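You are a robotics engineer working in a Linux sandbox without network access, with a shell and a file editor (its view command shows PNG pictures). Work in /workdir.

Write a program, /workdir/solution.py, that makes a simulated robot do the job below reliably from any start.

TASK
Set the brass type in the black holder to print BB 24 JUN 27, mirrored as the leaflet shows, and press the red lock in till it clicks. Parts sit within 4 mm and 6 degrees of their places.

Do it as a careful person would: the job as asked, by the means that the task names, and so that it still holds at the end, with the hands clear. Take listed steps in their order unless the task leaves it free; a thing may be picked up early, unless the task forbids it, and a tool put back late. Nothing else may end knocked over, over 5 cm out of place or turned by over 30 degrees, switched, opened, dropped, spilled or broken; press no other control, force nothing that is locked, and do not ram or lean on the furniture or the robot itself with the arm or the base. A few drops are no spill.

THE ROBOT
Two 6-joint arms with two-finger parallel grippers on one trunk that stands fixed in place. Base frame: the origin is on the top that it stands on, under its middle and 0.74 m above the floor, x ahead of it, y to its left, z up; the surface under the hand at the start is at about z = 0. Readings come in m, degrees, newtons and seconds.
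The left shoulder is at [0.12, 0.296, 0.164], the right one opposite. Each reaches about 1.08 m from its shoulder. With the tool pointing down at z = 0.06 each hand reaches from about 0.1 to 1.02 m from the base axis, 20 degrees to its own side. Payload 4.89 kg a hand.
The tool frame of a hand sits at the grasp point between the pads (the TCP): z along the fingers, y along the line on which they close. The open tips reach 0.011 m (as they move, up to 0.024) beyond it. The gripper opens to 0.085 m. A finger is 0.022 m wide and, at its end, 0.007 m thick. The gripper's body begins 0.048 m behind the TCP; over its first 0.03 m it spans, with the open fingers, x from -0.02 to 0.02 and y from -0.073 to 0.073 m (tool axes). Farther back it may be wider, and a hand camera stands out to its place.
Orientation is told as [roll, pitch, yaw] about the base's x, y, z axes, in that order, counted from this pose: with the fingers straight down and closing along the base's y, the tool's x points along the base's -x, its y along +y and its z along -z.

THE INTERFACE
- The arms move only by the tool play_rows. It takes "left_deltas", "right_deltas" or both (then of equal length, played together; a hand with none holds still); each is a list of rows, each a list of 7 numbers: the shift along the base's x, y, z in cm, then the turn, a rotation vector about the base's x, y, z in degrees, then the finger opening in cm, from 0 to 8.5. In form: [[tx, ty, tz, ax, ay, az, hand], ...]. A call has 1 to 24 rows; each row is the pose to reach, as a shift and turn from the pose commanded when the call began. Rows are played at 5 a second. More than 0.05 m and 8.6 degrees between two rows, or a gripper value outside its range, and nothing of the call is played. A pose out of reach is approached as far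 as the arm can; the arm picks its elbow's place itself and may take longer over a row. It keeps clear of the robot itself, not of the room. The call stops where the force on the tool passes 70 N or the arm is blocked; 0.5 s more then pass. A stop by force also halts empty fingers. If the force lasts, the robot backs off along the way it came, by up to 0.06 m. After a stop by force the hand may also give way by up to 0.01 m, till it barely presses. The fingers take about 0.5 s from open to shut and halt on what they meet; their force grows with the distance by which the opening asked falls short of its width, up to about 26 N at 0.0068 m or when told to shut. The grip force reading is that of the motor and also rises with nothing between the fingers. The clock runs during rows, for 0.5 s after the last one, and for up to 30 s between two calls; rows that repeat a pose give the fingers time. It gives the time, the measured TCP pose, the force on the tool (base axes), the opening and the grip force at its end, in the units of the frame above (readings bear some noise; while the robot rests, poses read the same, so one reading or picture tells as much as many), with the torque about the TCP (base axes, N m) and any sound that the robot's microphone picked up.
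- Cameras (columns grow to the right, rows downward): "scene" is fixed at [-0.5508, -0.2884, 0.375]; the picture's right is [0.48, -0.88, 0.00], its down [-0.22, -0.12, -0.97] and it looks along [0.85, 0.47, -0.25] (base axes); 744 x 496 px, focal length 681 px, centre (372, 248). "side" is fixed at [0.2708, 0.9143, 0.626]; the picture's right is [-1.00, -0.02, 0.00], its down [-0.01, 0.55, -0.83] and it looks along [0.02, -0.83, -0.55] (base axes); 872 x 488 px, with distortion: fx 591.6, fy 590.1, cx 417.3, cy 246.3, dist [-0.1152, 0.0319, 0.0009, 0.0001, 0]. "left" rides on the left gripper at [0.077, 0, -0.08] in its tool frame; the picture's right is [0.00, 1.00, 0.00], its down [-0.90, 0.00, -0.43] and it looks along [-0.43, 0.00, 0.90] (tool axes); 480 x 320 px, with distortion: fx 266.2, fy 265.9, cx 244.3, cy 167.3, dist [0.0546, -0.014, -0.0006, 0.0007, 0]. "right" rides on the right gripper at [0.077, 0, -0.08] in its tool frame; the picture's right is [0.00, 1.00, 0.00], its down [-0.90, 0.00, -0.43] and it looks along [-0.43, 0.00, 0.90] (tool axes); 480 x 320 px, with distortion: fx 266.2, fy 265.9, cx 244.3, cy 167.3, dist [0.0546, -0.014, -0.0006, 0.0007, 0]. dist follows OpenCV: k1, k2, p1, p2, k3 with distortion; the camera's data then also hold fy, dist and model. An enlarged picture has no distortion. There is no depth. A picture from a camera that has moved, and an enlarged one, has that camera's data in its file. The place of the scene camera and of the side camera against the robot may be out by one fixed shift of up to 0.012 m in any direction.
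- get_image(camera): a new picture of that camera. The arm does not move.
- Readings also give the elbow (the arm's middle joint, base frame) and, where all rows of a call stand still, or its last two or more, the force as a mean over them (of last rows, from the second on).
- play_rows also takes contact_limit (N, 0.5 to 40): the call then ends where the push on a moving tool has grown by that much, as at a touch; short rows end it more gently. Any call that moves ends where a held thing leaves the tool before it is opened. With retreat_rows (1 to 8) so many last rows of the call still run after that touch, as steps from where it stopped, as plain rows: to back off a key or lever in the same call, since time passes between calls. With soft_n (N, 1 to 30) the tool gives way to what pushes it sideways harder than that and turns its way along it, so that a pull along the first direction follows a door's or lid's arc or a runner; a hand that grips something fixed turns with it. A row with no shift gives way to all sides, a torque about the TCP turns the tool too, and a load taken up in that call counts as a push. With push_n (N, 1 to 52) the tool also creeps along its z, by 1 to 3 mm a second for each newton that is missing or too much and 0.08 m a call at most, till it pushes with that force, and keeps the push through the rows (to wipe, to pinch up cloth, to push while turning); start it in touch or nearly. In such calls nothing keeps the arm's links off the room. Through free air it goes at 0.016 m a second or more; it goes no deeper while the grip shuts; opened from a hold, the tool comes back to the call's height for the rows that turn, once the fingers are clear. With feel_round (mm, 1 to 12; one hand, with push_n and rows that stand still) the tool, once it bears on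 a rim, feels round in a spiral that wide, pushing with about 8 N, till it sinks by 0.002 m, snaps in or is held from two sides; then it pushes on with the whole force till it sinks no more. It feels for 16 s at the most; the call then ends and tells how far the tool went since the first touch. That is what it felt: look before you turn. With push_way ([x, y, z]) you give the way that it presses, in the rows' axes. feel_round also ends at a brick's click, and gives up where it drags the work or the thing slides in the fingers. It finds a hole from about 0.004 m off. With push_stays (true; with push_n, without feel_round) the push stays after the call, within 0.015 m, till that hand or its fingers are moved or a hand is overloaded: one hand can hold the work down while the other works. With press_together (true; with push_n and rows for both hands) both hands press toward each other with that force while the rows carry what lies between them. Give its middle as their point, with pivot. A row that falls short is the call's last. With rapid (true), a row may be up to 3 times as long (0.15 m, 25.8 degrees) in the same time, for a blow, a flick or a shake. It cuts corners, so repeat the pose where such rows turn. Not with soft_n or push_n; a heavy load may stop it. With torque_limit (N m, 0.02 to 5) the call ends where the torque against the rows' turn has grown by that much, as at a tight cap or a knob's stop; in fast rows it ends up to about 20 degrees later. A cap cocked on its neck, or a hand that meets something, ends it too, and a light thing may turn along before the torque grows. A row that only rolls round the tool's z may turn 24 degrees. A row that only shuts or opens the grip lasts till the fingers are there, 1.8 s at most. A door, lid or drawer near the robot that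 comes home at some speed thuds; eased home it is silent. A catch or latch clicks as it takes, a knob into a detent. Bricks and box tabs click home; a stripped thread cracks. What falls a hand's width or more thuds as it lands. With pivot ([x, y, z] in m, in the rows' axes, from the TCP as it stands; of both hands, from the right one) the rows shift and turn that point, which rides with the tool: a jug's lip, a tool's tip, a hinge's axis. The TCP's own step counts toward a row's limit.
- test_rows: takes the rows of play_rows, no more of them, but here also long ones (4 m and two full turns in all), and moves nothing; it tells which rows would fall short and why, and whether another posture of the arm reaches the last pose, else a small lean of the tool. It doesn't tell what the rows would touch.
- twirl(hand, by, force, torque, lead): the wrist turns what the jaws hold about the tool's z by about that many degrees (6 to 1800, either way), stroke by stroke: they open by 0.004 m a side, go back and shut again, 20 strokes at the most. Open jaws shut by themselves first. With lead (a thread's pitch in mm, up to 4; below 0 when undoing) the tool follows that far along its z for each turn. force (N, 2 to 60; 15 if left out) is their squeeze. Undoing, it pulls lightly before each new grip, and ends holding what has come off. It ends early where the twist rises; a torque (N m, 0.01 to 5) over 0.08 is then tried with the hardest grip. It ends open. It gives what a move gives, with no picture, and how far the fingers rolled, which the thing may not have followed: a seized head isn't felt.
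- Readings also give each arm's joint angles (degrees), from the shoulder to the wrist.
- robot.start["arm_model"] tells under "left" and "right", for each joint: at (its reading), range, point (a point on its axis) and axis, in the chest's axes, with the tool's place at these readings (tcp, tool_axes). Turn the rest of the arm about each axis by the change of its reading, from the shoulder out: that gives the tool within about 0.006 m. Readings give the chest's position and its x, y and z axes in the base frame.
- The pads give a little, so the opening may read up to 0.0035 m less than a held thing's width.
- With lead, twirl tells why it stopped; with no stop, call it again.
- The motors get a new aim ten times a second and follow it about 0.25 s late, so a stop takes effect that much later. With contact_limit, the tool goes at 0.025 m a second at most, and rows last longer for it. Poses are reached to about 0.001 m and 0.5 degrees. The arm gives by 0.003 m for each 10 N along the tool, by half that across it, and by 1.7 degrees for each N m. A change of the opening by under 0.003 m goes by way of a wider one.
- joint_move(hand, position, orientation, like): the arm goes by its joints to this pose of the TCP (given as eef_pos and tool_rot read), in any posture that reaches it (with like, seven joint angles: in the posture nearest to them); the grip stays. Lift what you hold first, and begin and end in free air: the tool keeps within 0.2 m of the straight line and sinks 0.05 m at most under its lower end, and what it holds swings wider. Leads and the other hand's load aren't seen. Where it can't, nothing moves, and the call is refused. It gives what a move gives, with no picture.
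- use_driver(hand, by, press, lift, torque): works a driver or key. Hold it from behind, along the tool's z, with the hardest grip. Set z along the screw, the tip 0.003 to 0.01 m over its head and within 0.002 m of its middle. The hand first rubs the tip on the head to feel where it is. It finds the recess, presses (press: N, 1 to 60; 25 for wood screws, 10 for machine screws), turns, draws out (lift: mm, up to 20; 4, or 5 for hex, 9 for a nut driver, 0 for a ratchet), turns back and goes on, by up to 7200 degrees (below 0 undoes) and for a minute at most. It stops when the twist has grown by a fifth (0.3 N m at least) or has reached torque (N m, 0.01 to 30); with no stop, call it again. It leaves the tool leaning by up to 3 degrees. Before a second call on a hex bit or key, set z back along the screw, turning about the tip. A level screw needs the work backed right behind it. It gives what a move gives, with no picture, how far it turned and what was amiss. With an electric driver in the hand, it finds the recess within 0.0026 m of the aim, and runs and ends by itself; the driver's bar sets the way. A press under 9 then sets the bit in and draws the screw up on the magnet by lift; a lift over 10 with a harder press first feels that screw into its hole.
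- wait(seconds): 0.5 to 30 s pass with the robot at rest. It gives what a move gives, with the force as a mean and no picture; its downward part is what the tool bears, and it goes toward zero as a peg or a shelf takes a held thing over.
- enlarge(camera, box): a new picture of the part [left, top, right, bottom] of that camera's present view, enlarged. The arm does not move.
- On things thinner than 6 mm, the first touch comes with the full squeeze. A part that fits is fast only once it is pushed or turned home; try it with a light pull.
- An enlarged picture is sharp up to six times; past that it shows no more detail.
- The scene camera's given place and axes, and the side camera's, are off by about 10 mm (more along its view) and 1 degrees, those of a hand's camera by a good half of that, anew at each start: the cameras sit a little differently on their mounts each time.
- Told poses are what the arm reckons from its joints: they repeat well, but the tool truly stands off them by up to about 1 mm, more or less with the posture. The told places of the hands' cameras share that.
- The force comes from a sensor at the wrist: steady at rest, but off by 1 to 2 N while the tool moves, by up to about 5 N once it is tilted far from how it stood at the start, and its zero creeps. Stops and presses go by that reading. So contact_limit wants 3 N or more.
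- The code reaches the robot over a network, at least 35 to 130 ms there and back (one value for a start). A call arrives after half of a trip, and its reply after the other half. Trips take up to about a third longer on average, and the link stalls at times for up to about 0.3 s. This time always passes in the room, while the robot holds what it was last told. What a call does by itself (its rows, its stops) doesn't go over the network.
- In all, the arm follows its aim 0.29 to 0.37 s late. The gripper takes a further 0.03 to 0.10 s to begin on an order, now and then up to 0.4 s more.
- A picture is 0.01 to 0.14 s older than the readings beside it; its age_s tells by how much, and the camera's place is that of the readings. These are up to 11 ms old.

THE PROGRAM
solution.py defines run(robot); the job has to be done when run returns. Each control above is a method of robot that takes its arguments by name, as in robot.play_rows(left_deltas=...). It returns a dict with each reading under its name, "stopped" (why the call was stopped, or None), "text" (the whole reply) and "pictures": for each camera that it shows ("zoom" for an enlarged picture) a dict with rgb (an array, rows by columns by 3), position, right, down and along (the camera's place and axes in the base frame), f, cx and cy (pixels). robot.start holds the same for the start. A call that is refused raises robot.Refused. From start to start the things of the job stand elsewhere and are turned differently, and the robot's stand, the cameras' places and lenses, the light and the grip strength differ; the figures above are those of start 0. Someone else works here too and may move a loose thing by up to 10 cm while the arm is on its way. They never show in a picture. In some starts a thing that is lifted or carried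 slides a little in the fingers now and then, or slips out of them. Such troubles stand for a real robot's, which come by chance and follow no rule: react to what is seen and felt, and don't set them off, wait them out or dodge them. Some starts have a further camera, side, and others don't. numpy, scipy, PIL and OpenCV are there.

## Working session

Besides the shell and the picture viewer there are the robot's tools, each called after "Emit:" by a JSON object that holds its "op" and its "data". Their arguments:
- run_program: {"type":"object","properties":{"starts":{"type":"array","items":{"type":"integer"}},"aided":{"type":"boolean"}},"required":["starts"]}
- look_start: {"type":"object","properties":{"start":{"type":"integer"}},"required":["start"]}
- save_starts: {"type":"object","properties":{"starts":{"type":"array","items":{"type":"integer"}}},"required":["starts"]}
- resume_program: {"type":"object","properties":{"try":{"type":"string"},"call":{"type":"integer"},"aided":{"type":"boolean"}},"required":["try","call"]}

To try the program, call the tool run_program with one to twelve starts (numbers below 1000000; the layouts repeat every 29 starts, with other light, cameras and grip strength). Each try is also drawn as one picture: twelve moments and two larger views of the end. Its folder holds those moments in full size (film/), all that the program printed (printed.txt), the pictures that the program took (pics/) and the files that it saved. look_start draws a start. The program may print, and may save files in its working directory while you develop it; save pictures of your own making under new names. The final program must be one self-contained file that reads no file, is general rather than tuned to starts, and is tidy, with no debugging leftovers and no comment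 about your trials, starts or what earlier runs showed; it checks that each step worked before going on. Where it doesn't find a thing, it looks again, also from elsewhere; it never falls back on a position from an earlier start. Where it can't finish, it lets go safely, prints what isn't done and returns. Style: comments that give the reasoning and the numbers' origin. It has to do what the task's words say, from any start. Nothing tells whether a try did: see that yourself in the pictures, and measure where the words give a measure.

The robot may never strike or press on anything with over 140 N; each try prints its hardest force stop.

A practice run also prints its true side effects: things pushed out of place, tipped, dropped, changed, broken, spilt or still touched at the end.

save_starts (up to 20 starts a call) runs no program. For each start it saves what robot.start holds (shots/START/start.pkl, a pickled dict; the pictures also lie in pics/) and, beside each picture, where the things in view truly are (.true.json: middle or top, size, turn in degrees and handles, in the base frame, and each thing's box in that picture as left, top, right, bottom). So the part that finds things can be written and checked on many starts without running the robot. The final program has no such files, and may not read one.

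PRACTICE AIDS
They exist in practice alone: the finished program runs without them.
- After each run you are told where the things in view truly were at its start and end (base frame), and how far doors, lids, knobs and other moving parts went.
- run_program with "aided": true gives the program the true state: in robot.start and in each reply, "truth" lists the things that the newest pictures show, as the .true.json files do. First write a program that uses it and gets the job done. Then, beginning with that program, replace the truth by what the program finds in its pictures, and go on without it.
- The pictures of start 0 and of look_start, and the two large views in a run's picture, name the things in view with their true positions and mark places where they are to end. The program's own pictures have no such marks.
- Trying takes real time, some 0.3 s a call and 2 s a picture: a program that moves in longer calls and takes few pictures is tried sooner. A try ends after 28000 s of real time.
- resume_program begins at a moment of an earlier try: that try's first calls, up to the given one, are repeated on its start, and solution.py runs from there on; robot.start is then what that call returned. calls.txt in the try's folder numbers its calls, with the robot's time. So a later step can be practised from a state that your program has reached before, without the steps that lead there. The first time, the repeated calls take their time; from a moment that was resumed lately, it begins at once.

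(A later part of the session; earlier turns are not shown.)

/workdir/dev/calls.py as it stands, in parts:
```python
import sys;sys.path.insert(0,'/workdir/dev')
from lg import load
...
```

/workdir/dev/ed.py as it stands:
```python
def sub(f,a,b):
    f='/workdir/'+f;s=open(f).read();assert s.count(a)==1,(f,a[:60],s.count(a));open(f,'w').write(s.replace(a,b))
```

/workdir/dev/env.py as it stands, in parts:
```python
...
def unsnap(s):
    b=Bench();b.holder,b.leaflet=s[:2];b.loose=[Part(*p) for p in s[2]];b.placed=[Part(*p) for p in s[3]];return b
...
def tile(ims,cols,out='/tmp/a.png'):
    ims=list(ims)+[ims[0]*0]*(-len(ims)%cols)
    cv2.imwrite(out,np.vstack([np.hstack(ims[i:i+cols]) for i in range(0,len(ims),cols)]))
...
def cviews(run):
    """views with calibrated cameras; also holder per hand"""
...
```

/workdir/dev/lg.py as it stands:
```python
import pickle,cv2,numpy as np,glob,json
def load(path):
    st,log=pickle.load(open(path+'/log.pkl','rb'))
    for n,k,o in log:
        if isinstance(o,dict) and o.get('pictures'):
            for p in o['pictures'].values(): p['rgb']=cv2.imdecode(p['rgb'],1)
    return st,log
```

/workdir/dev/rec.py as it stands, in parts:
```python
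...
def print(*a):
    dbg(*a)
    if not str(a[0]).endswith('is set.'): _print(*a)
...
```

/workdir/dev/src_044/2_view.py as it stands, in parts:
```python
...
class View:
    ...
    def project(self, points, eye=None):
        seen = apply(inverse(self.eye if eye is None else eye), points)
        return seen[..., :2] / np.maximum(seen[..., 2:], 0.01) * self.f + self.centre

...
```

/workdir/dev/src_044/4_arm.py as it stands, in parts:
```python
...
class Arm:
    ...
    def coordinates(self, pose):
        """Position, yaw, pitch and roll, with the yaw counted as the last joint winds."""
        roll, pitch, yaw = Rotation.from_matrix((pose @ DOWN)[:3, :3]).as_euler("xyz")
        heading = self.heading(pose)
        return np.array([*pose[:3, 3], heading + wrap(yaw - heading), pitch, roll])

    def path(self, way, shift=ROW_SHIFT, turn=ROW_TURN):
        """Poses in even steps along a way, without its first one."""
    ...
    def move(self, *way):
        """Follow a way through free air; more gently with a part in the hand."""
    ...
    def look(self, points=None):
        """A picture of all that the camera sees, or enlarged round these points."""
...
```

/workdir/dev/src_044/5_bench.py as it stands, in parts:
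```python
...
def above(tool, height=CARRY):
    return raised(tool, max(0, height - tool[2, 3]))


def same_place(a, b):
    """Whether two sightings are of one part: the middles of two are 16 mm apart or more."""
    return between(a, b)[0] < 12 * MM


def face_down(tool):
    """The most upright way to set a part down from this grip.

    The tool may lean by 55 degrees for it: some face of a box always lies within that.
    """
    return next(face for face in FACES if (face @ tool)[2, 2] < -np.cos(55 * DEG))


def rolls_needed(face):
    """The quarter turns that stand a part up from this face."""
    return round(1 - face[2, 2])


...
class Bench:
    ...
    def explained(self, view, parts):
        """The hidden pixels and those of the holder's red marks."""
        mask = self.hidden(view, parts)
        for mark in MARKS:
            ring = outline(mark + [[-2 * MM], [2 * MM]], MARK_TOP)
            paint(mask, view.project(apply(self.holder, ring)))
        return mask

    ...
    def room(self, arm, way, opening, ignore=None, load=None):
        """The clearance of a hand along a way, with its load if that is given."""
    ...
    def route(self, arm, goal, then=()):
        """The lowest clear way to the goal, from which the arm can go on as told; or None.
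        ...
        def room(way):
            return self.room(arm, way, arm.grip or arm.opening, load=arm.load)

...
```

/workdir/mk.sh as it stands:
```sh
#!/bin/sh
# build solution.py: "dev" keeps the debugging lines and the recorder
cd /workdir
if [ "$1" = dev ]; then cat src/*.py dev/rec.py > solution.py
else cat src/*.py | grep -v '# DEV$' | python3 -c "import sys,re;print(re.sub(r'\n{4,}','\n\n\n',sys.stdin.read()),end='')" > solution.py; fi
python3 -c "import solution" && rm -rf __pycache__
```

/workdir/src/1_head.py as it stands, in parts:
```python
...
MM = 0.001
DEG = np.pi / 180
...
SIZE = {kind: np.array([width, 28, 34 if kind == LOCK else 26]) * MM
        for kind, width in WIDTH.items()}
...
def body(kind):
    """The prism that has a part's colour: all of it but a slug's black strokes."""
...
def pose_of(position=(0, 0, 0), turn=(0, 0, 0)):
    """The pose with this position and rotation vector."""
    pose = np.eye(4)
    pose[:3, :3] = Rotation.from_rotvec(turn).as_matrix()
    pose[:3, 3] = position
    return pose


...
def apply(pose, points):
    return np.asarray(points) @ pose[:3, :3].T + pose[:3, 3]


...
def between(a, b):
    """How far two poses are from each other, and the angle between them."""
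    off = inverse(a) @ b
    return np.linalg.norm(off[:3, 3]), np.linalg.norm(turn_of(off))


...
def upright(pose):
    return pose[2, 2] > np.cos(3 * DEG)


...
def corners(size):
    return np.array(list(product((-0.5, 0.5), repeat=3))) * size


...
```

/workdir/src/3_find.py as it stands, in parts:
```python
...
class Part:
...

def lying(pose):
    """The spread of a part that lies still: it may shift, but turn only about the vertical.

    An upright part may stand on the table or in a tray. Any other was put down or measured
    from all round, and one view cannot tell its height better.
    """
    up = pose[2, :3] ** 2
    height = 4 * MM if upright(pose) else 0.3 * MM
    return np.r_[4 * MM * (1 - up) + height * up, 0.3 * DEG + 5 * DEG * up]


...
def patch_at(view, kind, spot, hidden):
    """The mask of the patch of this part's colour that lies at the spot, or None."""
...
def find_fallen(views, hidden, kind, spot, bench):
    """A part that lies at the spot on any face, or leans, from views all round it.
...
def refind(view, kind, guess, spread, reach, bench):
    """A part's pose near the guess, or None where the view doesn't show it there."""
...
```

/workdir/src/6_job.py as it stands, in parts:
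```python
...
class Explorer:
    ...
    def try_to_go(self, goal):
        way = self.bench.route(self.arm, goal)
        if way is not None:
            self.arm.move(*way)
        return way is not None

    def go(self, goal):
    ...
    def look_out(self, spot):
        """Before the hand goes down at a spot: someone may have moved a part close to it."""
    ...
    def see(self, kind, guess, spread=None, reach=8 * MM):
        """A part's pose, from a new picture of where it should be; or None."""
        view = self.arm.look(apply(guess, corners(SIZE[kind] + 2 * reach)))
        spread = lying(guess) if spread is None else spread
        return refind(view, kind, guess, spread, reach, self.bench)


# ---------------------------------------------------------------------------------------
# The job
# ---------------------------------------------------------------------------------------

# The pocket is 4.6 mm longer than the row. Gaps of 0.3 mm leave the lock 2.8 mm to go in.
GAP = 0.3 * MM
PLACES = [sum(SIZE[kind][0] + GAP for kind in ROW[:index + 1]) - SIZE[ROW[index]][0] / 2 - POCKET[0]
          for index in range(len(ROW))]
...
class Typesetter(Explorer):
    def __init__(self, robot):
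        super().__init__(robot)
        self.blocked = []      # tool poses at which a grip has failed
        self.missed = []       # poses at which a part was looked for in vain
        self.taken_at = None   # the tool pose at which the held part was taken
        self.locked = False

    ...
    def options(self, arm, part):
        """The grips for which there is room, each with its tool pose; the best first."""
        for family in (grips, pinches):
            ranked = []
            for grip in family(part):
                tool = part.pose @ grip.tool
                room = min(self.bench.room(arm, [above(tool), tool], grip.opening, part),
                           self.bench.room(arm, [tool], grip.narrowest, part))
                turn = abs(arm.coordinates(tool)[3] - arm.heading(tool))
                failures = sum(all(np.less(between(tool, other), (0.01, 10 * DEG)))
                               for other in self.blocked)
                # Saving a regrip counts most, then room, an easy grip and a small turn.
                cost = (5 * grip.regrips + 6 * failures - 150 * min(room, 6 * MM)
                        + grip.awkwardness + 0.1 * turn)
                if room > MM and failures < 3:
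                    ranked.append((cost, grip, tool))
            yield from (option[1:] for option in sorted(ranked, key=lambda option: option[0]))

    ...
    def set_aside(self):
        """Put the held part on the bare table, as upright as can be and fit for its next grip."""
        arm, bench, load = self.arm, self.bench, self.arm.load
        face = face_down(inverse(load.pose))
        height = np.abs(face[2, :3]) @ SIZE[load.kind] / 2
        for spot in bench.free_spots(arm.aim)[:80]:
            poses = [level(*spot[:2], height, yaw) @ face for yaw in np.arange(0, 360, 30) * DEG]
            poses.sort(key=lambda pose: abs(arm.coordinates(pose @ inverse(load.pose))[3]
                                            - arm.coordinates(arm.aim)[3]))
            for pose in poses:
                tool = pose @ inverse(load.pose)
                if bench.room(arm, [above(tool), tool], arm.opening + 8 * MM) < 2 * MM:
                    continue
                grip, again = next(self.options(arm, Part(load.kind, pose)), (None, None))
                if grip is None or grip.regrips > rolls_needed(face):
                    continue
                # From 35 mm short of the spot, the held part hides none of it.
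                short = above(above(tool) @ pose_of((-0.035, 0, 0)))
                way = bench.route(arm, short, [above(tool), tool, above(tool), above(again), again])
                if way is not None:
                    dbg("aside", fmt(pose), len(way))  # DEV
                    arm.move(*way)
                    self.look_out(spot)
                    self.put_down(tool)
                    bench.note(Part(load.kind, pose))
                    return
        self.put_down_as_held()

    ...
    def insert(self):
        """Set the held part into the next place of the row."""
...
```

View /tmp/a.png

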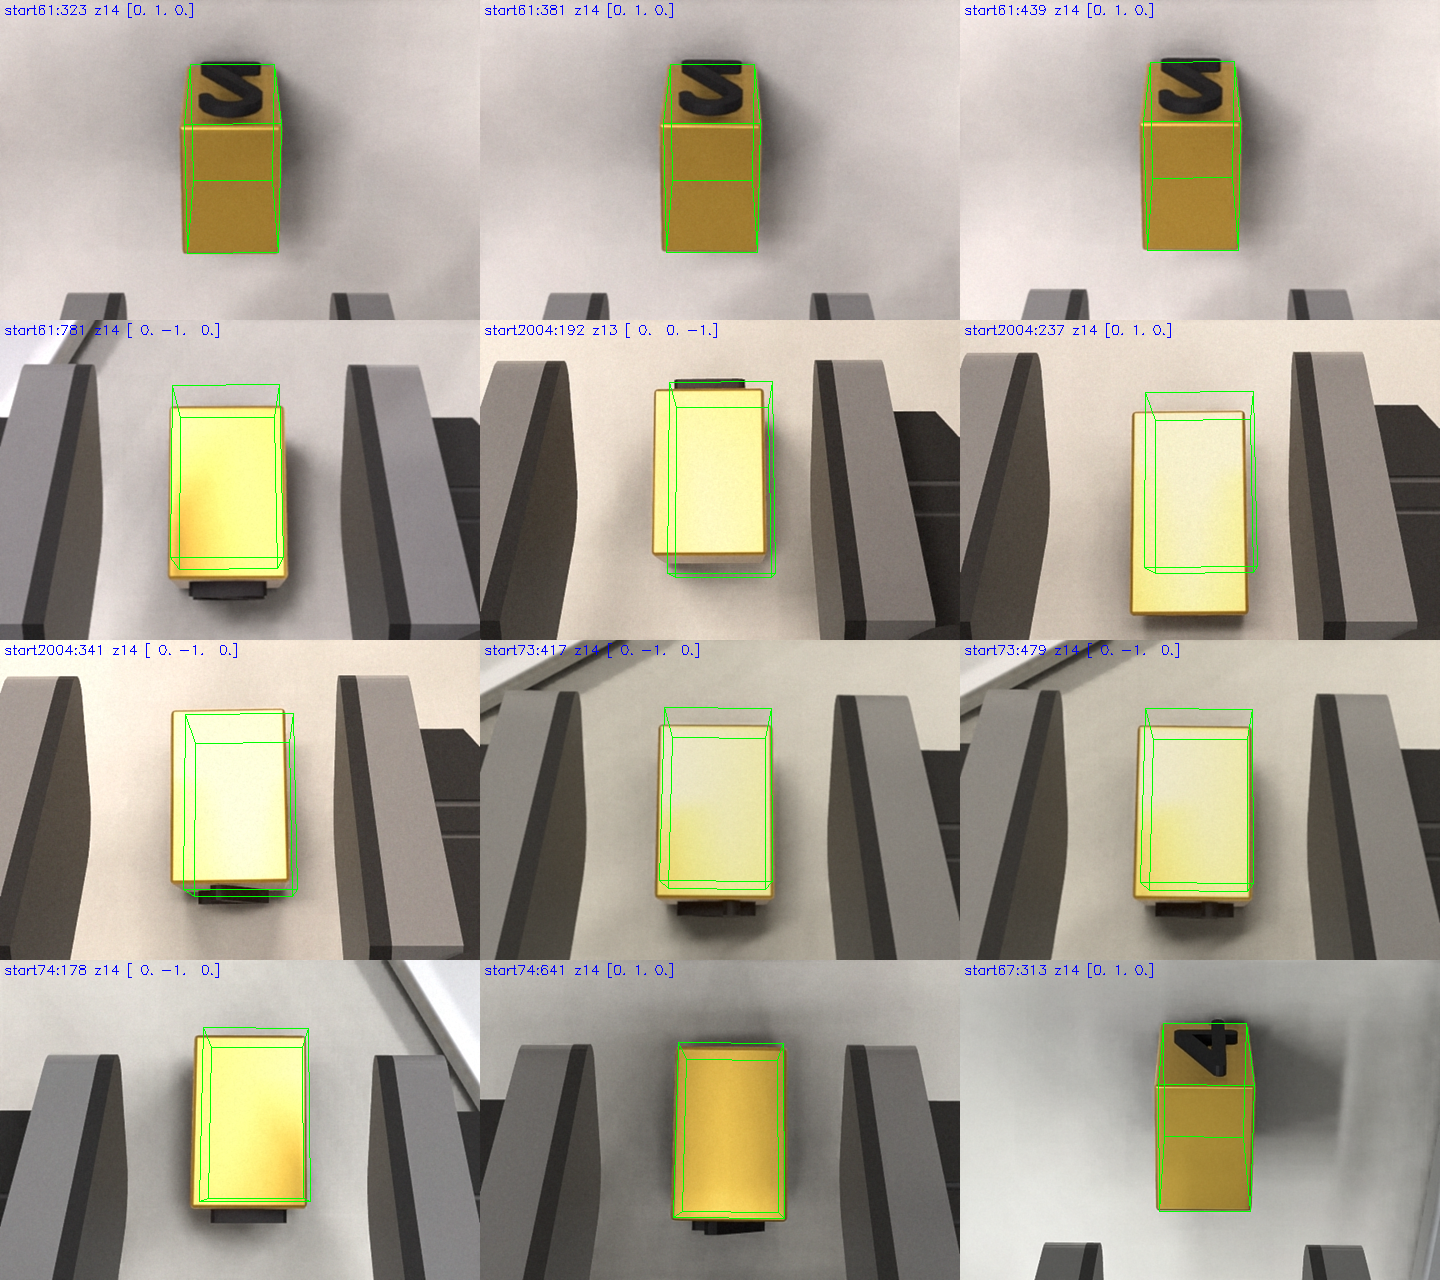

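```bash
cd /workdir/dev; cat > /tmp/e.py <<'E'
import sys;sys.path.insert(0,'/workdir/dev')
from ed import sub
sub('src/3_find.py','''def lying(pose):
    """The spread of a part that lies still: it may shift, but turn only about the vertical.

    An upright part may stand on the table or in a tray. Any other was put down or measured
    from all round, and one view cannot tell its height better.
    """
    up = pose[2, :3] ** 2
    height = 4 * MM if upright(pose) else 0.3 * MM
    return np.r_[4 * MM * (1 - up) + height * up, 0.3 * DEG + 5 * DEG * up]
''','''def lying(pose):
    """The spread of a part that lies still: it may shift, but turn only about the vertical."""
    return np.r_[[4 * MM] * 3, 0.3 * DEG + 5 * DEG * pose[2, :3] ** 2]
''')
sub('src/6_job.py','''        """A part's pose, from a new picture of where it should be; or None."""
        view = self.arm.look(apply(guess, corners(SIZE[kind] + 2 * reach)))
        spread = lying(guess) if spread is None else spread
        return refind(view, kind, guess, spread, reach, self.bench)
''','''        """A part's pose, from a new picture of where it should be; or None."""
        view = self.arm.look(apply(guess, corners(SIZE[kind] + 2 * reach)))
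        fallen = spread is None and not upright(guess)
        pose = refind(view, kind, guess, lying(guess) if spread is None else spread, reach,
                      self.bench)
        if pose is None or not fallen:
            return pose
        # A blank face tells its distance only by its size, and is some 5 mm out. So the
        # part is slid along the line of sight back to where it was, in height above all.
        sight = view.sight(pose[:3, 3])
        weighted = sight * [1, 1, 9]
        return pose_of(sight * (weighted @ (guess - pose)[:3, 3]) / (weighted @ sight)) @ pose
''')
E
python3 /tmp/e.py; sed -n 176,192p ../runs/043_start61/dev.txt | cut -c1-200; python3 calls.py ../runs/043_start61 455 484 160| cut -c1-240
```

```text
[440]   unread []
[443]   refind 2 0.82 0.82 ([0.28, -2.56, -0.56], [0.19, 0.11, -0.29])
[443]   beside ([0.7, 0.47, -2.97], [0.19, 0.19, 0.2]) z 3.8
[465] aside ([240.0, 80.0, 14.0], [69.28, -69.28, -69.28]) 3
[467]   unread []
[470]   stands ([-0.5, 0.6, -4.03], [-0.0, -0.1, -0.2]) [-0.2 -0.2  0.4]
[473] pick 2 left 2 0.0 0.016 3
[475]   refind 2 0.86 0.81 ([0.79, 6.27, 0.4], [0.0, 0.04, 0.0])
[476]   unread []
[479]   refind 2 0.83 0.84 ([0.32, -2.4, -0.52], [0.26, 0.05, -0.23])
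[479]   beside ([0.3, 0.61, -2.43], [0.23, 0.16, -0.11]) z 3.8
[483] aside ([240.0, 80.0, 14.0], [69.28, -69.28, -69.28]) 3
[485]   unread []
[488]   stands ([0.19, -0.1, -4.07], [0.0, -0.1, 0.3]) [-0.2 -0.2  0.3]
[491] pick 2 left 2 0.0 0.016 3
[493]   refind 2 0.86 0.81 ([1.51, 6.11, 0.83], [0.0, -0.42, 0.0])
[494]   unread []
455 test_rows left hand would fall short: row 8, 9 (row 8: the arm would meet the robot's body; short by 0.002 m and 6.0 degrees; no clear posture reaches the last pose from 
456 test_rows left hand would fall short: row 5, 6 (row 5: the arm would meet the robot's body; short by 0.005 m and 15.0 degrees; another posture of the arm reaches the last
457 test_rows left hand would fall short: row 7, 8 (row 7: the arm would meet the robot's body; short by 0.005 m and 15.0 degrees; another posture of the arm reaches the last
458 test_rows left hand would fall short: row 6, 7 (row 6: the arm would meet the robot's body; short by 0.005 m and 15.0 degrees; another posture of the arm reaches the last
459 test_rows left hand would fall short: row 7, 8 (row 7: the arm would meet the robot's body; short by 0.005 m and 15.0 degrees; another posture of the arm reaches the last
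460 test_rows left hand would fall short: row 9, 10 (row 9: the arm would meet the robot's body; short by 0.005 m and 15.0 degrees; another posture of the arm reaches the las
461 test_rows left hand would fall short: row 8, 9 (row 8: the arm would meet the robot's body; short by 0.005 m and 15.0 degrees; another posture of the arm reaches the last
462 test_rows left hand would fall short: row 7, 8 (row 7: the arm would meet the robot's body; short by 0.005 m and 15.0 degrees; another posture of the arm reaches the last
463 test_rows left hand would fall short: row 9, 10 (row 9: the arm would meet the robot's body; short by 0.005 m and 15.0 degrees; another posture of the arm reaches the las
464 test_rows left hand would fall short: row 8, 9 (row 8: the arm would meet the robot's body; short by 0.005 m and 15.0 degrees; another posture of the arm reaches the last
465 test_rows every row is in reach
466 play l 6 [7.4, 0.6, -0.0, -0.2, 0.2, 42.4, 0.0] {} -> [0.2753, 0.0803, 0.0952] [-0.1, -0.1, -0.2] 0.0164 [-0.8, -0.4, -1.0] t 457.5  
467 enlarge left [105.0, 2.0, 380.0, 185.0]
468 play l 2 [-3.5, -0.0, -0.0, 0.0, 0.0, 0.0, 0.0] {} -> [0.2405, 0.0803, 0.0951] [-0.1, -0.1, -0.3] 0.0164 [-0.4, -0.2, -1.2] t 458.8  
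469 play l 13 [-0.0, -0.0, -4.8, 0.0, 0.0, 0.0, 0.0] {'contact_limit': 4.0} -> [0.2404, 0.0806, 0.047] [-0.1, -0.1, 0.2] 0.0164 [-0.6, -0.4, -1.0] t 462.1  
470 play l 14 [-0.0, -0.0, -1.3, 0.0, 0.0, -0.0, 0.0] {'contact_limit': 4.0} -> [0.2407, 0.0806, 0.043] [0.0, -0.1, 0.2] 0.0164 [-0.2, -0.2, 0.4] t 464.2 stopped in row 7 (left hand): the force on the tool changed by as much 
471 play l 4 [0.0, 0.0, 0.0, -0.0, -0.0, 0.0, 2.4] {} -> [0.2407, 0.0806, 0.043] [-0.1, -0.1, 0.2] 0.0236 [-0.4, 0.0, 0.1] t 465.9  
472 play l 2 [0.0, 0.0, 5.2, 0.0, -0.0, -0.0, 2.4] {} -> [0.2403, 0.0806, 0.0952] [-0.1, -0.2, 0.2] 0.0236 [-0.2, -0.8, -0.3] t 467.1  
473 test_rows every row is in reach
474 play l 1 [-0.0, -0.0, -0.0, 0.0, 0.0, -0.1, 2.5] {} -> [0.2395, 0.0798, 0.0946] [0.0, -0.1, 0.2] 0.0248 [-0.5, -0.6, 0.2] t 468.9  
475 enlarge left [181.0, 125.0, 307.0, 209.0]
476 enlarge left [117.0, 71.0, 369.0, 239.0]
477 play l 1 [-0.0, -0.1, 0.0, -0.0, 0.0, 0.0, 2.5] {} -> [0.2395, 0.0798, 0.0946] [0.0, -0.1, 0.2] 0.0248 [-0.6, -0.4, 0.1] t 470.2  
478 play l 13 [0.0, -0.0, -4.9, -0.0, 0.0, -0.0, 2.5] {'contact_limit': 4.0} -> [0.2397, 0.0794, 0.0455] [0.0, -0.1, 0.2] 0.0248 [-0.5, 0.0, 0.5] t 473.6  
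479 enlarge left [151.0, 154.0, 337.0, 278.0]
480 play l 3 [0.0, -0.0, -0.2, 0.2, -0.3, 0.0, 2.5] {'contact_limit': 4.0} -> [0.2402, 0.0787, 0.0434] [0.0, -0.1, 0.2] 0.0248 [-0.6, 0.5, 0.6] t 475.1  
481 play l 4 [0.0, 0.0, 0.0, 0.0, -0.0, 0.0, 0.0] {} -> [0.2402, 0.0786, 0.0435] [0.2, -0.5, 0.2] 0.0164 [0.3, 0.0, 0.8] t 476.9  
482 play l 3 [0.0, 0.0, 5.2, -0.0, 0.0, -0.0, 0.0] {} -> [0.2398, 0.0791, 0.0952] [0.3, -0.5, 0.2] 0.0164 [-0.6, 0.0, -1.4] t 478.3  
483 test_rows every row is in reach
484 play l 2 [3.5, 0.1, -0.0, -0.2, 0.3, -0.1, 0.0] {} -> [0.2753, 0.08, 0.095] [-0.1, -0.1, 0.2] 0.0164 [-1.3, -0.7, -0.6] t 479.7  
```

```bash
cd /workdir/dev; cat > d7.py <<'E'
import env
from env import *
r='043_start61';st,log=load('/workdir/runs/'+r);N=pickle.load(open(f'/workdir/runs/{r}/notes.pkl','rb'))
n=[n for n in N if n[0]==475 and n[1]=='refind'][0]
kind,guess,spread,reach,sn=n[2:]
class R:
    start=st;Refused=KeyError
    def test_rows(s,**k):print('   test_rows');return {'text':'every row is in reach'}
T=Typesetter(R());T.bench=b=unsnap(sn);arm=T.arm=T.arms[1];arm.reading=log[471][2];arm.aim=arm.pose;arm.grip=0.024
part=[p for p in b.loose if same_place(p.pose,guess)][0]
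for i,(g,tool) in enumerate(T.options(arm,part)):
    if i>3:break
    arm.grip=g.opening
    print(g.regrips,round(g.awkwardness,2),np.round(arm.coordinates(tool)[3:]/DEG),'room',round(b.room(arm,[above(tool),tool],g.opening,part)/MM,1),round(b.room(arm,[above(tool)],g.opening)/MM,1),b.route(arm,above(tool),then=[tool]) is not None)
E
python3 d7.py
```

```text
1 0.79 [ -0. -45.   0.] room 1.8 1.8 False
1 0.79 [-180.   45.    0.] room 1.8 1.8 False
   test_rows
2 0.0 [-0.  0.  0.] room 15.5 43.5 True
   test_rows
2 0.0 [-90.   0.   0.] room 12.8 44.2 True
```

```bash
cd /workdir/dev; cat > /tmp/e.py <<'E'
import sys;sys.path.insert(0,'/workdir/dev')
from ed import sub
sub('src/5_bench.py','''def face_down(tool):''','''def repeats(pose, earlier):
    """How many of the earlier poses are much like this one."""
    return sum(all(np.less(between(pose, other), (0.01, 10 * DEG))) for other in earlier)


def face_down(tool):''')
sub('src/6_job.py','''                failures = sum(all(np.less(between(tool, other), (0.01, 10 * DEG)))
                               for other in self.blocked)
''','''                failures = repeats(tool, self.blocked)
''')
sub('src/6_job.py','''        self.taken_at = None ''','''        self.put_at = []       # poses in which a part was set aside
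        self.taken_at = None ''')
sub('src/6_job.py','''                if bench.room(arm, [above(tool), tool], arm.opening + 8 * MM) < 2 * MM:
                    continue
                grip, again = next(self.options(arm, Part(load.kind, pose)), (None, None))
                if grip is None or grip.regrips > rolls_needed(face):
                    continue
''','''                room = bench.room(arm, [above(tool), tool], arm.opening + 8 * MM)
                if room < 2 * MM or repeats(pose, self.put_at):   # never go round in a circle
                    continue
                grip, again = next(self.options(arm, Part(load.kind, pose)), (None, None))
                if (grip is None or grip.regrips > rolls_needed(face)
                        or bench.room(arm, [above(again)], grip.opening) < 4 * MM):
                    continue
''')
sub('src/6_job.py','''                    arm.move(*way)
                    self.look_out(spot)
''','''                    self.put_at.append(pose)
                    arm.move(*way)
                    self.look_out(spot)
''')
E
python3 /tmp/e.py; cd ..; ./mk.sh dev; cat dev/chaos2.py; cat dev/chaos3.py; cat dev/tr.sh
```

```text
# ---- development only: let go of parts right over the pocket ----
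class CH: left=5; rng=None; kinds={}
_lower=Typesetter.lower
def _clower(self,seat,lead):
    arm=self.arm
    if CH.rng is None: CH.rng=np.random.default_rng(int(arm.robot.start['pictures']['left']['rgb'].sum())+1)
    k=arm.load.kind; n=len(self.bench.placed)
    if CH.left and CH.kinds.get(n,0)<1+(k==LOCK) and CH.rng.random()<[.0,.5,.5,.6,.7,.9,.9][n]:
        CH.left-=1; CH.kinds[n]=CH.kinds.get(n,0)+1
        off=np.r_[CH.rng.uniform(-2,6),CH.rng.uniform(-7,7),0]*MM
        t=seat@pose_of(off)@inverse(arm.load.pose)
        t=raised(t,CH.rng.uniform(0.014,0.04))
        arm.move(above(t),t)
        dbg('CHAOS',k,fmt(inverse(seat)@t@arm.load.pose))
        arm.load=None; arm.set_grip(0.07); arm.move(above(t))
        raise Trouble('dropped '+k)
    return _lower(self,seat,lead)
Typesetter.lower=_clower
_p0=_print
def _print(*a):
    if not str(a[0]).startswith('Trying'): _p0(*a)

# ---- development only: let go of parts just after lifting ----
class CH: left=6; rng=None; kinds={}
_pick=Typesetter.pick
def _cpick(self,part,grip):
    _pick(self,part,grip); arm=self.arm
    if CH.rng is None: CH.rng=np.random.default_rng(int(arm.robot.start['pictures']['left']['rgb'].sum())+2)
    n=len(self.bench.placed); near=arm.aim[0,3]<0.25 or arm.aim[0,3]>0.43
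    if CH.left and CH.kinds.get(n,0)<2 and CH.rng.random()<(.7 if near else .25):
        a=CH.rng.uniform(0,2*np.pi)
        t=pose_of((.06*np.cos(a),.06*np.sin(a),CH.rng.uniform(0,.02)))@arm.aim
        if self.bench.room(arm,[arm.aim,t],0.06)>0.004 and arm.reaches([t]):
            CH.left-=1; CH.kinds[n]=CH.kinds.get(n,0)+1
            dbg('CHAOS',part.kind,fmt(arm.aim)[0],round(a/DEG))
            arm.load=None; arm.grip=max(0.06,arm.opening+0.015); arm.play(arm.path([arm.aim,t],0.015)+[t]*2)
            raise Trouble('dropped '+part.kind)
Typesetter.pick=_cpick
_p0=_print
def _print(*a):
    if not str(a[0]).startswith('Trying'): _p0(*a)
#!/bin/sh
# troubles of a run, in short
for d in /workdir/runs/$1_start*; do echo "$(basename $d): $(grep -h 'Trying\|Giving\|could not\|Not done\|Error' $d/dev.txt | sed 's/Trying again: //; s/ out of the fingers//; s/is no longer where it was seen/gone/' | tr '\n' ' ' | cut -c1-${2:-600})"; done
```

```bash
cd /workdir; ./mk.sh dev; cat dev/chaos2.py >> solution.py
```

```text
(no output)
```

Emit:
{"op": "run_program", "data": {"starts": [79,80,81,82,83,85]}}

```text
start 79: the program ran to its end; ended at 698 s after 732 calls; force stops 0; side effects: none; picture: runs/045_start79/film.png
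truly, at the start (base frame, m): figure seven type slug middle [0.382, -0.068, 0.013], turned 168.0 degrees; figure two type slug middle [0.147, -0.151, 0.013], turned -1.0 degrees; june type slug middle [0.399, -0.127, 0.013], turned 118.0 degrees; figure four type slug middle [0.145, 0.053, 0.018], turned -120.0 degrees; figure two type slug middle [0.296, 0.313, 0.013], turned -107.0 degrees; best before type slug middle [0.232, -0.182, 0.013], turned 63.0 degrees; type lock middle [0.148, -0.207, 0.017], turned -25.0 degrees; leaflet middle [0.586, 0.02, 0.133], turned -87.0 degrees; january type slug middle [0.36, -0.415, 0.018], turned -87.0 degrees; july type slug middle [0.29, -0.325, 0.018], turned -88.0 degrees; word tray middle [0.325, -0.37, 0.006], turned -90.0 degrees
truly, at the end (base frame, m): figure seven type slug middle [0.325, -0.027, 0.029], turned -90.0 degrees; figure two type slug middle [0.325, -0.044, 0.029], turned -90.0 degrees; june type slug middle [0.325, -0.074, 0.029], turned -90.0 degrees; figure four type slug middle [0.325, -0.104, 0.029], turned -90.0 degrees; figure two type slug middle [0.325, -0.12, 0.029], turned -90.0 degrees; best before type slug middle [0.325, -0.144, 0.029], turned -90.0 degrees; type lock middle [0.327, -0.176, 0.044], turned -90.0 degrees; january type slug middle [0.36, -0.415, 0.018], turned -87.0 degrees; word tray middle [0.325, -0.37, 0.006], turned -90.0 degrees; july type slug middle [0.29, -0.325, 0.018], turned -88.0 degrees
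Giving up: lock is out of reach.
Not done: still to be set are lock.
calls 732 cpu 49.6 time 698.3

start 80: the program ran to its end; ended at 1371 s after 1149 calls; force stops 0; side effects: none; picture: runs/045_start80/film.png
truly, at the start (base frame, m): figure seven type slug middle [0.153, 0.25, 0.013], turned 14.0 degrees; figure two type slug middle [0.228, 0.136, 0.013], turned -101.0 degrees; june type slug middle [0.19, -0.167, 0.013], turned 158.0 degrees; figure four type slug middle [0.282, 0.346, 0.018], turned -124.0 degrees; figure two type slug middle [0.209, -0.019, 0.013], turned -82.0 degrees; best before type slug middle [0.47, 0.044, 0.013], turned -114.0 degrees; type lock middle [0.46, 0.098, 0.017], turned -158.0 degrees; leaflet middle [0.621, 0.081, 0.133], turned -84.0 degrees; figure three type slug middle [0.365, 0.353, 0.018], turned -91.0 degrees; january type slug middle [0.36, -0.265, 0.018], turned -87.0 degrees; figure tray middle [0.33, 0.353, 0.006], turned -89.0 degrees; word tray middle [0.325, -0.22, 0.006], turned -90.0 degrees; july type slug middle [0.29, -0.175, 0.018], turned -88.0 degrees; figure five type slug middle [0.294, 0.417, 0.018], turned -87.0 degrees
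truly, at the end (base frame, m): figure seven type slug middle [0.325, 0.123, 0.029], turned -90.0 degrees; figure two type slug middle [0.325, 0.106, 0.029], turned -90.0 degrees; june type slug middle [0.325, 0.076, 0.029], turned -90.0 degrees; figure four type slug middle [0.325, 0.046, 0.029], turned -90.0 degrees; figure two type slug middle [0.325, 0.03, 0.029], turned -90.0 degrees; best before type slug middle [0.325, 0.006, 0.029], turned -90.0 degrees; type lock middle [0.325, -0.021, 0.033], turned 90.0 degrees; figure five type slug middle [0.294, 0.417, 0.018], turned -87.0 degrees; figure three type slug middle [0.365, 0.353, 0.018], turned -91.0 degrees; figure tray middle [0.33, 0.353, 0.006], turned -89.0 degrees
The holder prints BB 24 JUN 27 and the lock has clicked.
calls 1149 cpu 87.7 time 1370.5

start 81: the program ran to its end; ended at 1173 s after 1039 calls; force stops 0; side effects: none; picture: runs/045_start81/film.png
truly, at the start (base frame, m): figure seven type slug middle [0.145, 0.131, 0.018], turned 57.0 degrees; figure two type slug middle [0.159, -0.037, 0.013], turned -82.0 degrees; june type slug middle [0.168, -0.248, 0.018], turned 48.0 degrees; figure four type slug middle [0.392, -0.036, 0.013], turned 169.0 degrees; figure two type slug middle [0.429, 0.17, 0.013], turned 65.0 degrees; best before type slug middle [0.38, -0.219, 0.013], turned 12.0 degrees; type lock middle [0.218, -0.009, 0.017], turned -44.0 degrees; leaflet middle [0.618, -0.085, 0.133], turned -100.0 degrees; figure three type slug middle [0.246, 0.196, 0.018], turned -116.0 degrees; figure five type slug middle [0.208, 0.283, 0.018], turned -112.0 degrees; figure tray middle [0.214, 0.21, 0.006], turned -114.0 degrees
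truly, at the end (base frame, m): figure seven type slug middle [0.325, 0.073, 0.029], turned -90.0 degrees; figure two type slug middle [0.325, -0.02, 0.029], turned -90.0 degrees; june type slug middle [0.325, 0.026, 0.029], turned -90.0 degrees; figure four type slug middle [0.325, -0.004, 0.029], turned -90.0 degrees; figure two type slug middle [0.325, 0.056, 0.029], turned -90.0 degrees; best before type slug middle [0.325, -0.044, 0.029], turned -90.0 degrees; type lock middle [0.325, -0.071, 0.033], turned 90.0 degrees
The holder prints BB 24 JUN 27 and the lock has clicked.
calls 1039 cpu 75.0 time 1172.9

start 82: the program ran to its end; ended at 1120 s after 1109 calls; force stops 0; side effects: none; picture: runs/045_start82/film.png
truly, at the start (base frame, m): figure seven type slug middle [0.173, 0.145, 0.013], turned -30.0 degrees; figure two type slug middle [0.198, 0.297, 0.018], turned 148.0 degrees; june type slug middle [0.396, -0.243, 0.018], turned 111.0 degrees; figure four type slug middle [0.35, 0.324, 0.018], turned 52.0 degrees; figure two type slug middle [0.441, 0.22, 0.013], turned 106.0 degrees; best before type slug middle [0.154, -0.296, 0.013], turned 1.0 degrees; type lock middle [0.229, 0.076, 0.017], turned -91.0 degrees; leaflet middle [0.617, 0.078, 0.133], turned -82.0 degrees; figure three type slug middle [0.311, 0.303, 0.018], turned -115.0 degrees; figure tray middle [0.278, 0.317, 0.006], turned -113.0 degrees; january type slug middle [0.386, -0.322, 0.018], turned -77.0 degrees; figure five type slug middle [0.272, 0.391, 0.018], turned -111.0 degrees; july type slug middle [0.302, -0.246, 0.018], turned -78.0 degrees; word tray middle [0.344, -0.284, 0.006], turned -80.0 degrees
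truly, at the end (base frame, m): figure seven type slug middle [0.325, 0.073, 0.029], turned -90.0 degrees; figure two type slug middle [0.325, -0.021, 0.029], turned -90.0 degrees; june type slug middle [0.325, 0.026, 0.029], turned -90.0 degrees; figure four type slug middle [0.325, -0.005, 0.029], turned -90.0 degrees; figure two type slug middle [0.325, 0.056, 0.029], turned -90.0 degrees; best before type slug middle [0.325, -0.044, 0.029], turned -90.0 degrees; type lock middle [0.325, -0.071, 0.033], turned 90.0 degrees; figure five type slug middle [0.272, 0.391, 0.018], turned -111.0 degrees; january type slug middle [0.385, -0.32, 0.018], turned -77.0 degrees; figure three type slug middle [0.311, 0.303, 0.018], turned -115.0 degrees; figure tray middle [0.278, 0.317, 0.006], turned -113.0 degrees
The holder prints BB 24 JUN 27 and the lock has clicked.
calls 1109 cpu 71.2 time 1120.3

start 83: the program ran to its end; ended at 1008 s after 881 calls; force stops 0; side effects: none; picture: runs/045_start83/film.png
truly, at the start (base frame, m): figure seven type slug middle [0.402, 0.174, 0.013], turned -10.0 degrees; figure two type slug middle [0.164, 0.21, 0.013], turned 64.0 degrees; june type slug middle [0.476, -0.123, 0.013], turned -34.0 degrees; figure four type slug middle [0.45, 0.167, 0.013], turned 70.0 degrees; figure two type slug middle [0.164, 0.051, 0.013], turned 173.0 degrees; best before type slug middle [0.428, 0.09, 0.013], turned -170.0 degrees; type lock middle [0.237, 0.215, 0.017], turned -126.0 degrees; figure three type slug middle [0.36, 0.37, 0.018], turned -92.0 degrees; figure tray middle [0.325, 0.37, 0.006], turned -90.0 degrees; figure five type slug middle [0.29, 0.435, 0.018], turned -88.0 degrees; january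 type slug middle [0.36, -0.215, 0.018], turned -87.0 degrees; leaflet middle [0.64, 0.13, 0.133], turned -90.0 degrees; word tray middle [0.325, -0.17, 0.006], turned -90.0 degrees; july type slug middle [0.29, -0.125, 0.018], turned -88.0 degrees
truly, at the end (base frame, m): figure seven type slug middle [0.325, 0.173, 0.029], turned -90.0 degrees; figure two type slug middle [0.325, 0.156, 0.029], turned -90.0 degrees; june type slug middle [0.325, 0.126, 0.029], turned -90.0 degrees; figure four type slug middle [0.325, 0.096, 0.029], turned -90.0 degrees; best before type slug middle [0.325, 0.056, 0.029], turned -90.0 degrees; type lock middle [0.325, 0.029, 0.033], turned 90.0 degrees; figure five type slug middle [0.29, 0.435, 0.018], turned -88.0 degrees; figure three type slug middle [0.36, 0.37, 0.018], turned -92.0 degrees; figure tray middle [0.325, 0.37, 0.006], turned -90.0 degrees
The holder prints BB 24 JUN 27 and the lock has clicked.
calls 881 cpu 65.3 time 1008.0

start 85: the program ran to its end; ended at 1220 s after 1048 calls; force stops 0; side effects: none; picture: runs/045_start85/film.png
truly, at the start (base frame, m): figure seven type slug middle [0.224, -0.09, 0.013], turned 135.0 degrees; figure two type slug middle [0.436, 0.029, 0.013], turned 62.0 degrees; june type slug middle [0.248, 0.038, 0.013], turned 29.0 degrees; figure four type slug middle [0.222, 0.116, 0.013], turned -102.0 degrees; figure two type slug middle [0.14, 0.017, 0.013], turned 71.0 degrees; best before type slug middle [0.229, -0.026, 0.013], turned 14.0 degrees; type lock middle [0.469, -0.1, 0.017], turned -164.0 degrees; leaflet middle [0.634, -0.087, 0.133], turned -84.0 degrees; january type slug middle [0.36, -0.315, 0.018], turned -87.0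 degrees; word tray middle [0.325, -0.27, 0.006], turned -90.0 degrees; figure three type slug middle [0.36, 0.27, 0.018], turned -92.0 degrees; july type slug middle [0.29, -0.225, 0.018], turned -88.0 degrees; figure tray middle [0.325, 0.27, 0.006], turned -90.0 degrees; figure five type slug middle [0.29, 0.335, 0.018], turned -88.0 degrees
truly, at the end (base frame, m): figure seven type slug middle [0.325, 0.073, 0.029], turned -90.0 degrees; figure two type slug middle [0.325, 0.056, 0.029], turned -90.0 degrees; june type slug middle [0.325, 0.026, 0.029], turned -90.0 degrees; figure four type slug middle [0.325, -0.004, 0.029], turned -90.0 degrees; figure two type slug middle [0.325, -0.02, 0.029], turned -90.0 degrees; best before type slug middle [0.325, -0.044, 0.029], turned -90.0 degrees; type lock middle [0.325, -0.071, 0.033], turned -90.0 degrees; figure five type slug middle [0.29, 0.335, 0.018], turned -88.0 degrees; january type slug middle [0.36, -0.315, 0.018], turned -87.0 degrees; figure three type slug middle [0.36, 0.27, 0.018], turned -92.0 degrees
The holder prints BB 24 JUN 27 and the lock has clicked.
calls 1048 cpu 87.2 time 1220.4
```

```bash
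cd /workdir; dev/tr.sh 045; tail -32 runs/045_start79/dev.txt | cut -c1-200; ls runs/045_start83/film | tail -4
```

```text
045_start79: [124] dropped 2. [168] 4 slipped. [221] dropped 2. [325] dropped BB. [478] lock slipped. [574] dropped lock. [680] dropped lock. [729] Giving up: lock is out of reach. [732] Not done: still to be set are lock. 
045_start80: [186] dropped 2. [223] 2 gone. [266] the fingers closed on 0 mm, not on 2. [327] 2 gone. [410] JUN slipped. [480] JUN slipped. [509] dropped JUN. [600] dropped 4. [640] 4 gone. [781] dropped 2. [897] 2 slipped. [993] dropped BB. 
045_start81: [212] dropped 4. [272] 4 gone. [362] dropped 2. [402] 2 gone. [545] dropped BB. [589] BB gone. [704] dropped lock. [865] dropped lock. [910] lock gone. 
045_start82: [129] dropped 2. [211] 2 is not seen in the fingers as it was taken. [234] 2 is not seen in the fingers as it was taken. [250] 2 gone. [300] dropped JUN. [423] dropped 4. [571] dropped 2. [618] 2 slipped. [921] dropped lock. [974] the fingers did not come down beside lock. 
045_start83: [179] JUN gone. [207] dropped JUN. [318] dropped 4. [459] dropped 2. [563] dropped BB. [609] BB gone. [728] dropped lock. 
045_start85: [95] 7 slipped. [147] 2 gone. [174] dropped 2. [262] dropped JUN. [360] dropped 4. [493] 4 slipped. [583] dropped BB. [624] BB gone. [665] BB gone. [767] BB slipped. [809] BB gone. [836] BB is not seen in the fingers as it was taken. [893] dropped lock. 
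[681] search ['lock']
[686]   lock 0.34 0.45
[686]   unread [(True, [326.0, -177.0])]
[718]   fallen lock 3 [0.81, 0.9, 0.93, 0.93, 0.96]
[718]   fallen lock 3 [0.66, 0.66, 0.69, 0.7, 0.71]
[718]   fallen lock ([326.49, -173.55, 13.3], [-8.47, -72.89, 5.38]) [-0.96  0.06  0.29]
[721]   holder 0.87 ([0.13, -0.47, -0.43], [0.0, 0.02, -0.02])
[722]   refind 7 0.93 0.94 ([0.43, -0.15, 0.0], [-0.03, 0.33, 0.13])
[722]   at 7 ([0.43, -0.15, 0.0], [-0.03, 0.33, 0.13]) 691.1
[723]   refind 2 0.93 0.92 ([0.72, 0.05, -0.18], [0.05, 0.04, -0.03])
[723]   at 2 ([0.72, 0.05, -0.18], [0.05, 0.04, -0.03]) 691.1
[724]   refind JUN 0.95 0.82 ([0.42, -0.44, -0.09], [-0.01, 0.01, -0.1])
[724]   at JUN ([0.42, -0.44, -0.09], [-0.01, 0.01, -0.1]) 691.1
[725]   refind 4 0.93 0.88 ([0.17, -0.28, 0.31], [-0.03, 0.08, -0.13])
[725]   at 4 ([0.17, -0.28, 0.31], [-0.03, 0.08, -0.13]) 691.1
[726]   refind 2 0.94 0.88 ([0.21, -0.09, 0.26], [0.01, -0.1, -0.05])
[726]   at 2 ([0.21, -0.09, 0.26], [0.01, -0.1, -0.05]) 691.1
[727]   refind BB 0.91 0.95 ([0.26, -0.35, 0.43], [0.13, 0.1, -0.23])
[727]   at BB ([0.26, -0.35, 0.43], [0.13, 0.1, -0.23]) 691.1
[729] Traceback (most recent call last):
  File "solution.py", line 1889, in run
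    typesetter.set_row()
    ~~~~~~~~~~~~~~~~~~^^
  File "solution.py", line 1858, in set_row
    self.advance()
    ~~~~~~~~~~~~^^
  File "solution.py", line 1838, in advance
    raise Lost(f"{wanted.kind} is out of reach")
<run_path>.Lost: lock is out of reach

[729] Giving up: lock is out of reach.
[732] Not done: still to be set are lock.
08_636s.png
09_748s.png
10_875s.png
11_1008s.png
```

View /workdir/runs/045_start83/film.png

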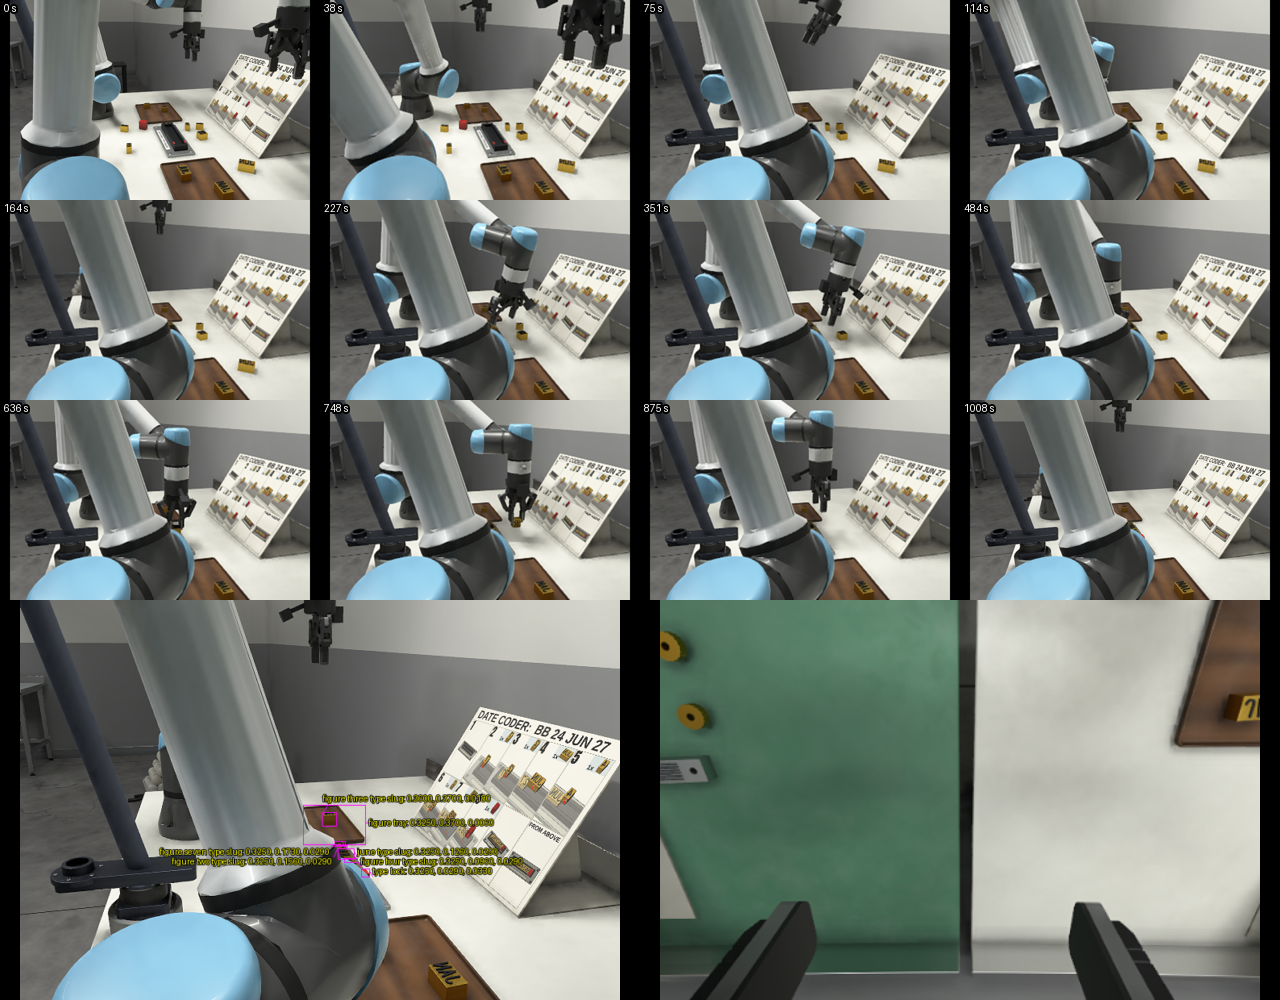

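```bash
cd /workdir/dev; cat ex.py; cat > d8.py <<'E'
import env
from env import *
env.dbg=lambda *a:print(*a)
def wire(v,im,p,kind,c):
    P=v.project(apply(p,np.vstack(body(kind))));n=len(P)//2
    for i in range(n):
        for a,bb in ((i,(i+1)%n),(n+i,n+(i+1)%n),(i,i+n)):
            cv2.line(im,tuple(P[a].round().astype(int).tolist()),tuple(P[bb].round().astype(int).tolist()),c,1)
r=sys.argv[1];V,H=cviews(r);N=pickle.load(open(f'/workdir/runs/{r}/notes.pkl','rb'))
n=[n for n in N if n[1]=='examine' and n[0]>=int(sys.argv[2])][0];kind=sys.argv[3]
k=n[0];spot,red,cnt,sn=n[2:];b=unsnap(sn);vs=[V[c] for c in sorted(V) if c<=k][-cnt:]
hid=[b.explained(v,b.parts) for v in vs];print(spot,cnt)
f=find_fallen(vs,hid,kind,spot,b);ims=[]
for v,h in zip(vs,hid):
    im=v.rgb[...,::-1].copy();p=patch_at(v,kind,spot,h)
    cv2.drawContours(im,cv2.findContours(h,cv2.RETR_LIST,cv2.CHAIN_APPROX_NONE)[0],-1,(255,0,0),1)
    if p is not None:cv2.drawContours(im,cv2.findContours(p,cv2.RETR_LIST,cv2.CHAIN_APPROX_NONE)[0],-1,(0,255,255),1)
    if f:wire(v,im,f[1].pose,kind,(0,255,0))
    ims.append(im)
tile(ims,3)
E
python3 d8.py 045_start79 700 lock
```

```text
# replay an examination: ex.py RUN CALL [KIND]
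import env
from env import *
def exam(r,k):
    V,H=cviews(r);N=pickle.load(open(f'/workdir/runs/{r}/notes.pkl','rb'))
    n=[n for n in N if n[0]==k and n[1]=='examine'][0];spot,red,cnt,sn=n[2:]
    vs=[V[c] for c in sorted(V) if c<=k][-cnt:]
    return vs,spot,red,unsnap(sn)
if __name__=='__main__':
    vs,spot,red,b=exam(sys.argv[1],int(sys.argv[2]));env.dbg=print
    ims=[]
    for v in vs:
        h=b.explained(v,b.parts);im=v.rgb[...,::-1].copy()
        p=patch_at(v,LOCK if red else '2',spot,h)
        if p is not None:cv2.drawContours(im,cv2.findContours(p,cv2.RETR_EXTERNAL,cv2.CHAIN_APPROX_NONE)[0],-1,(255,0,0),1)
        ims.append(im)
    tile(ims,4)
[ 0.32587134 -0.17655693  0.02      ] 7
  fallen lock 3 [0.8, 0.86, 0.9, 0.92, 0.95]
  fallen lock 3 [0.66, 0.68, 0.7, 0.71, 0.71]
```

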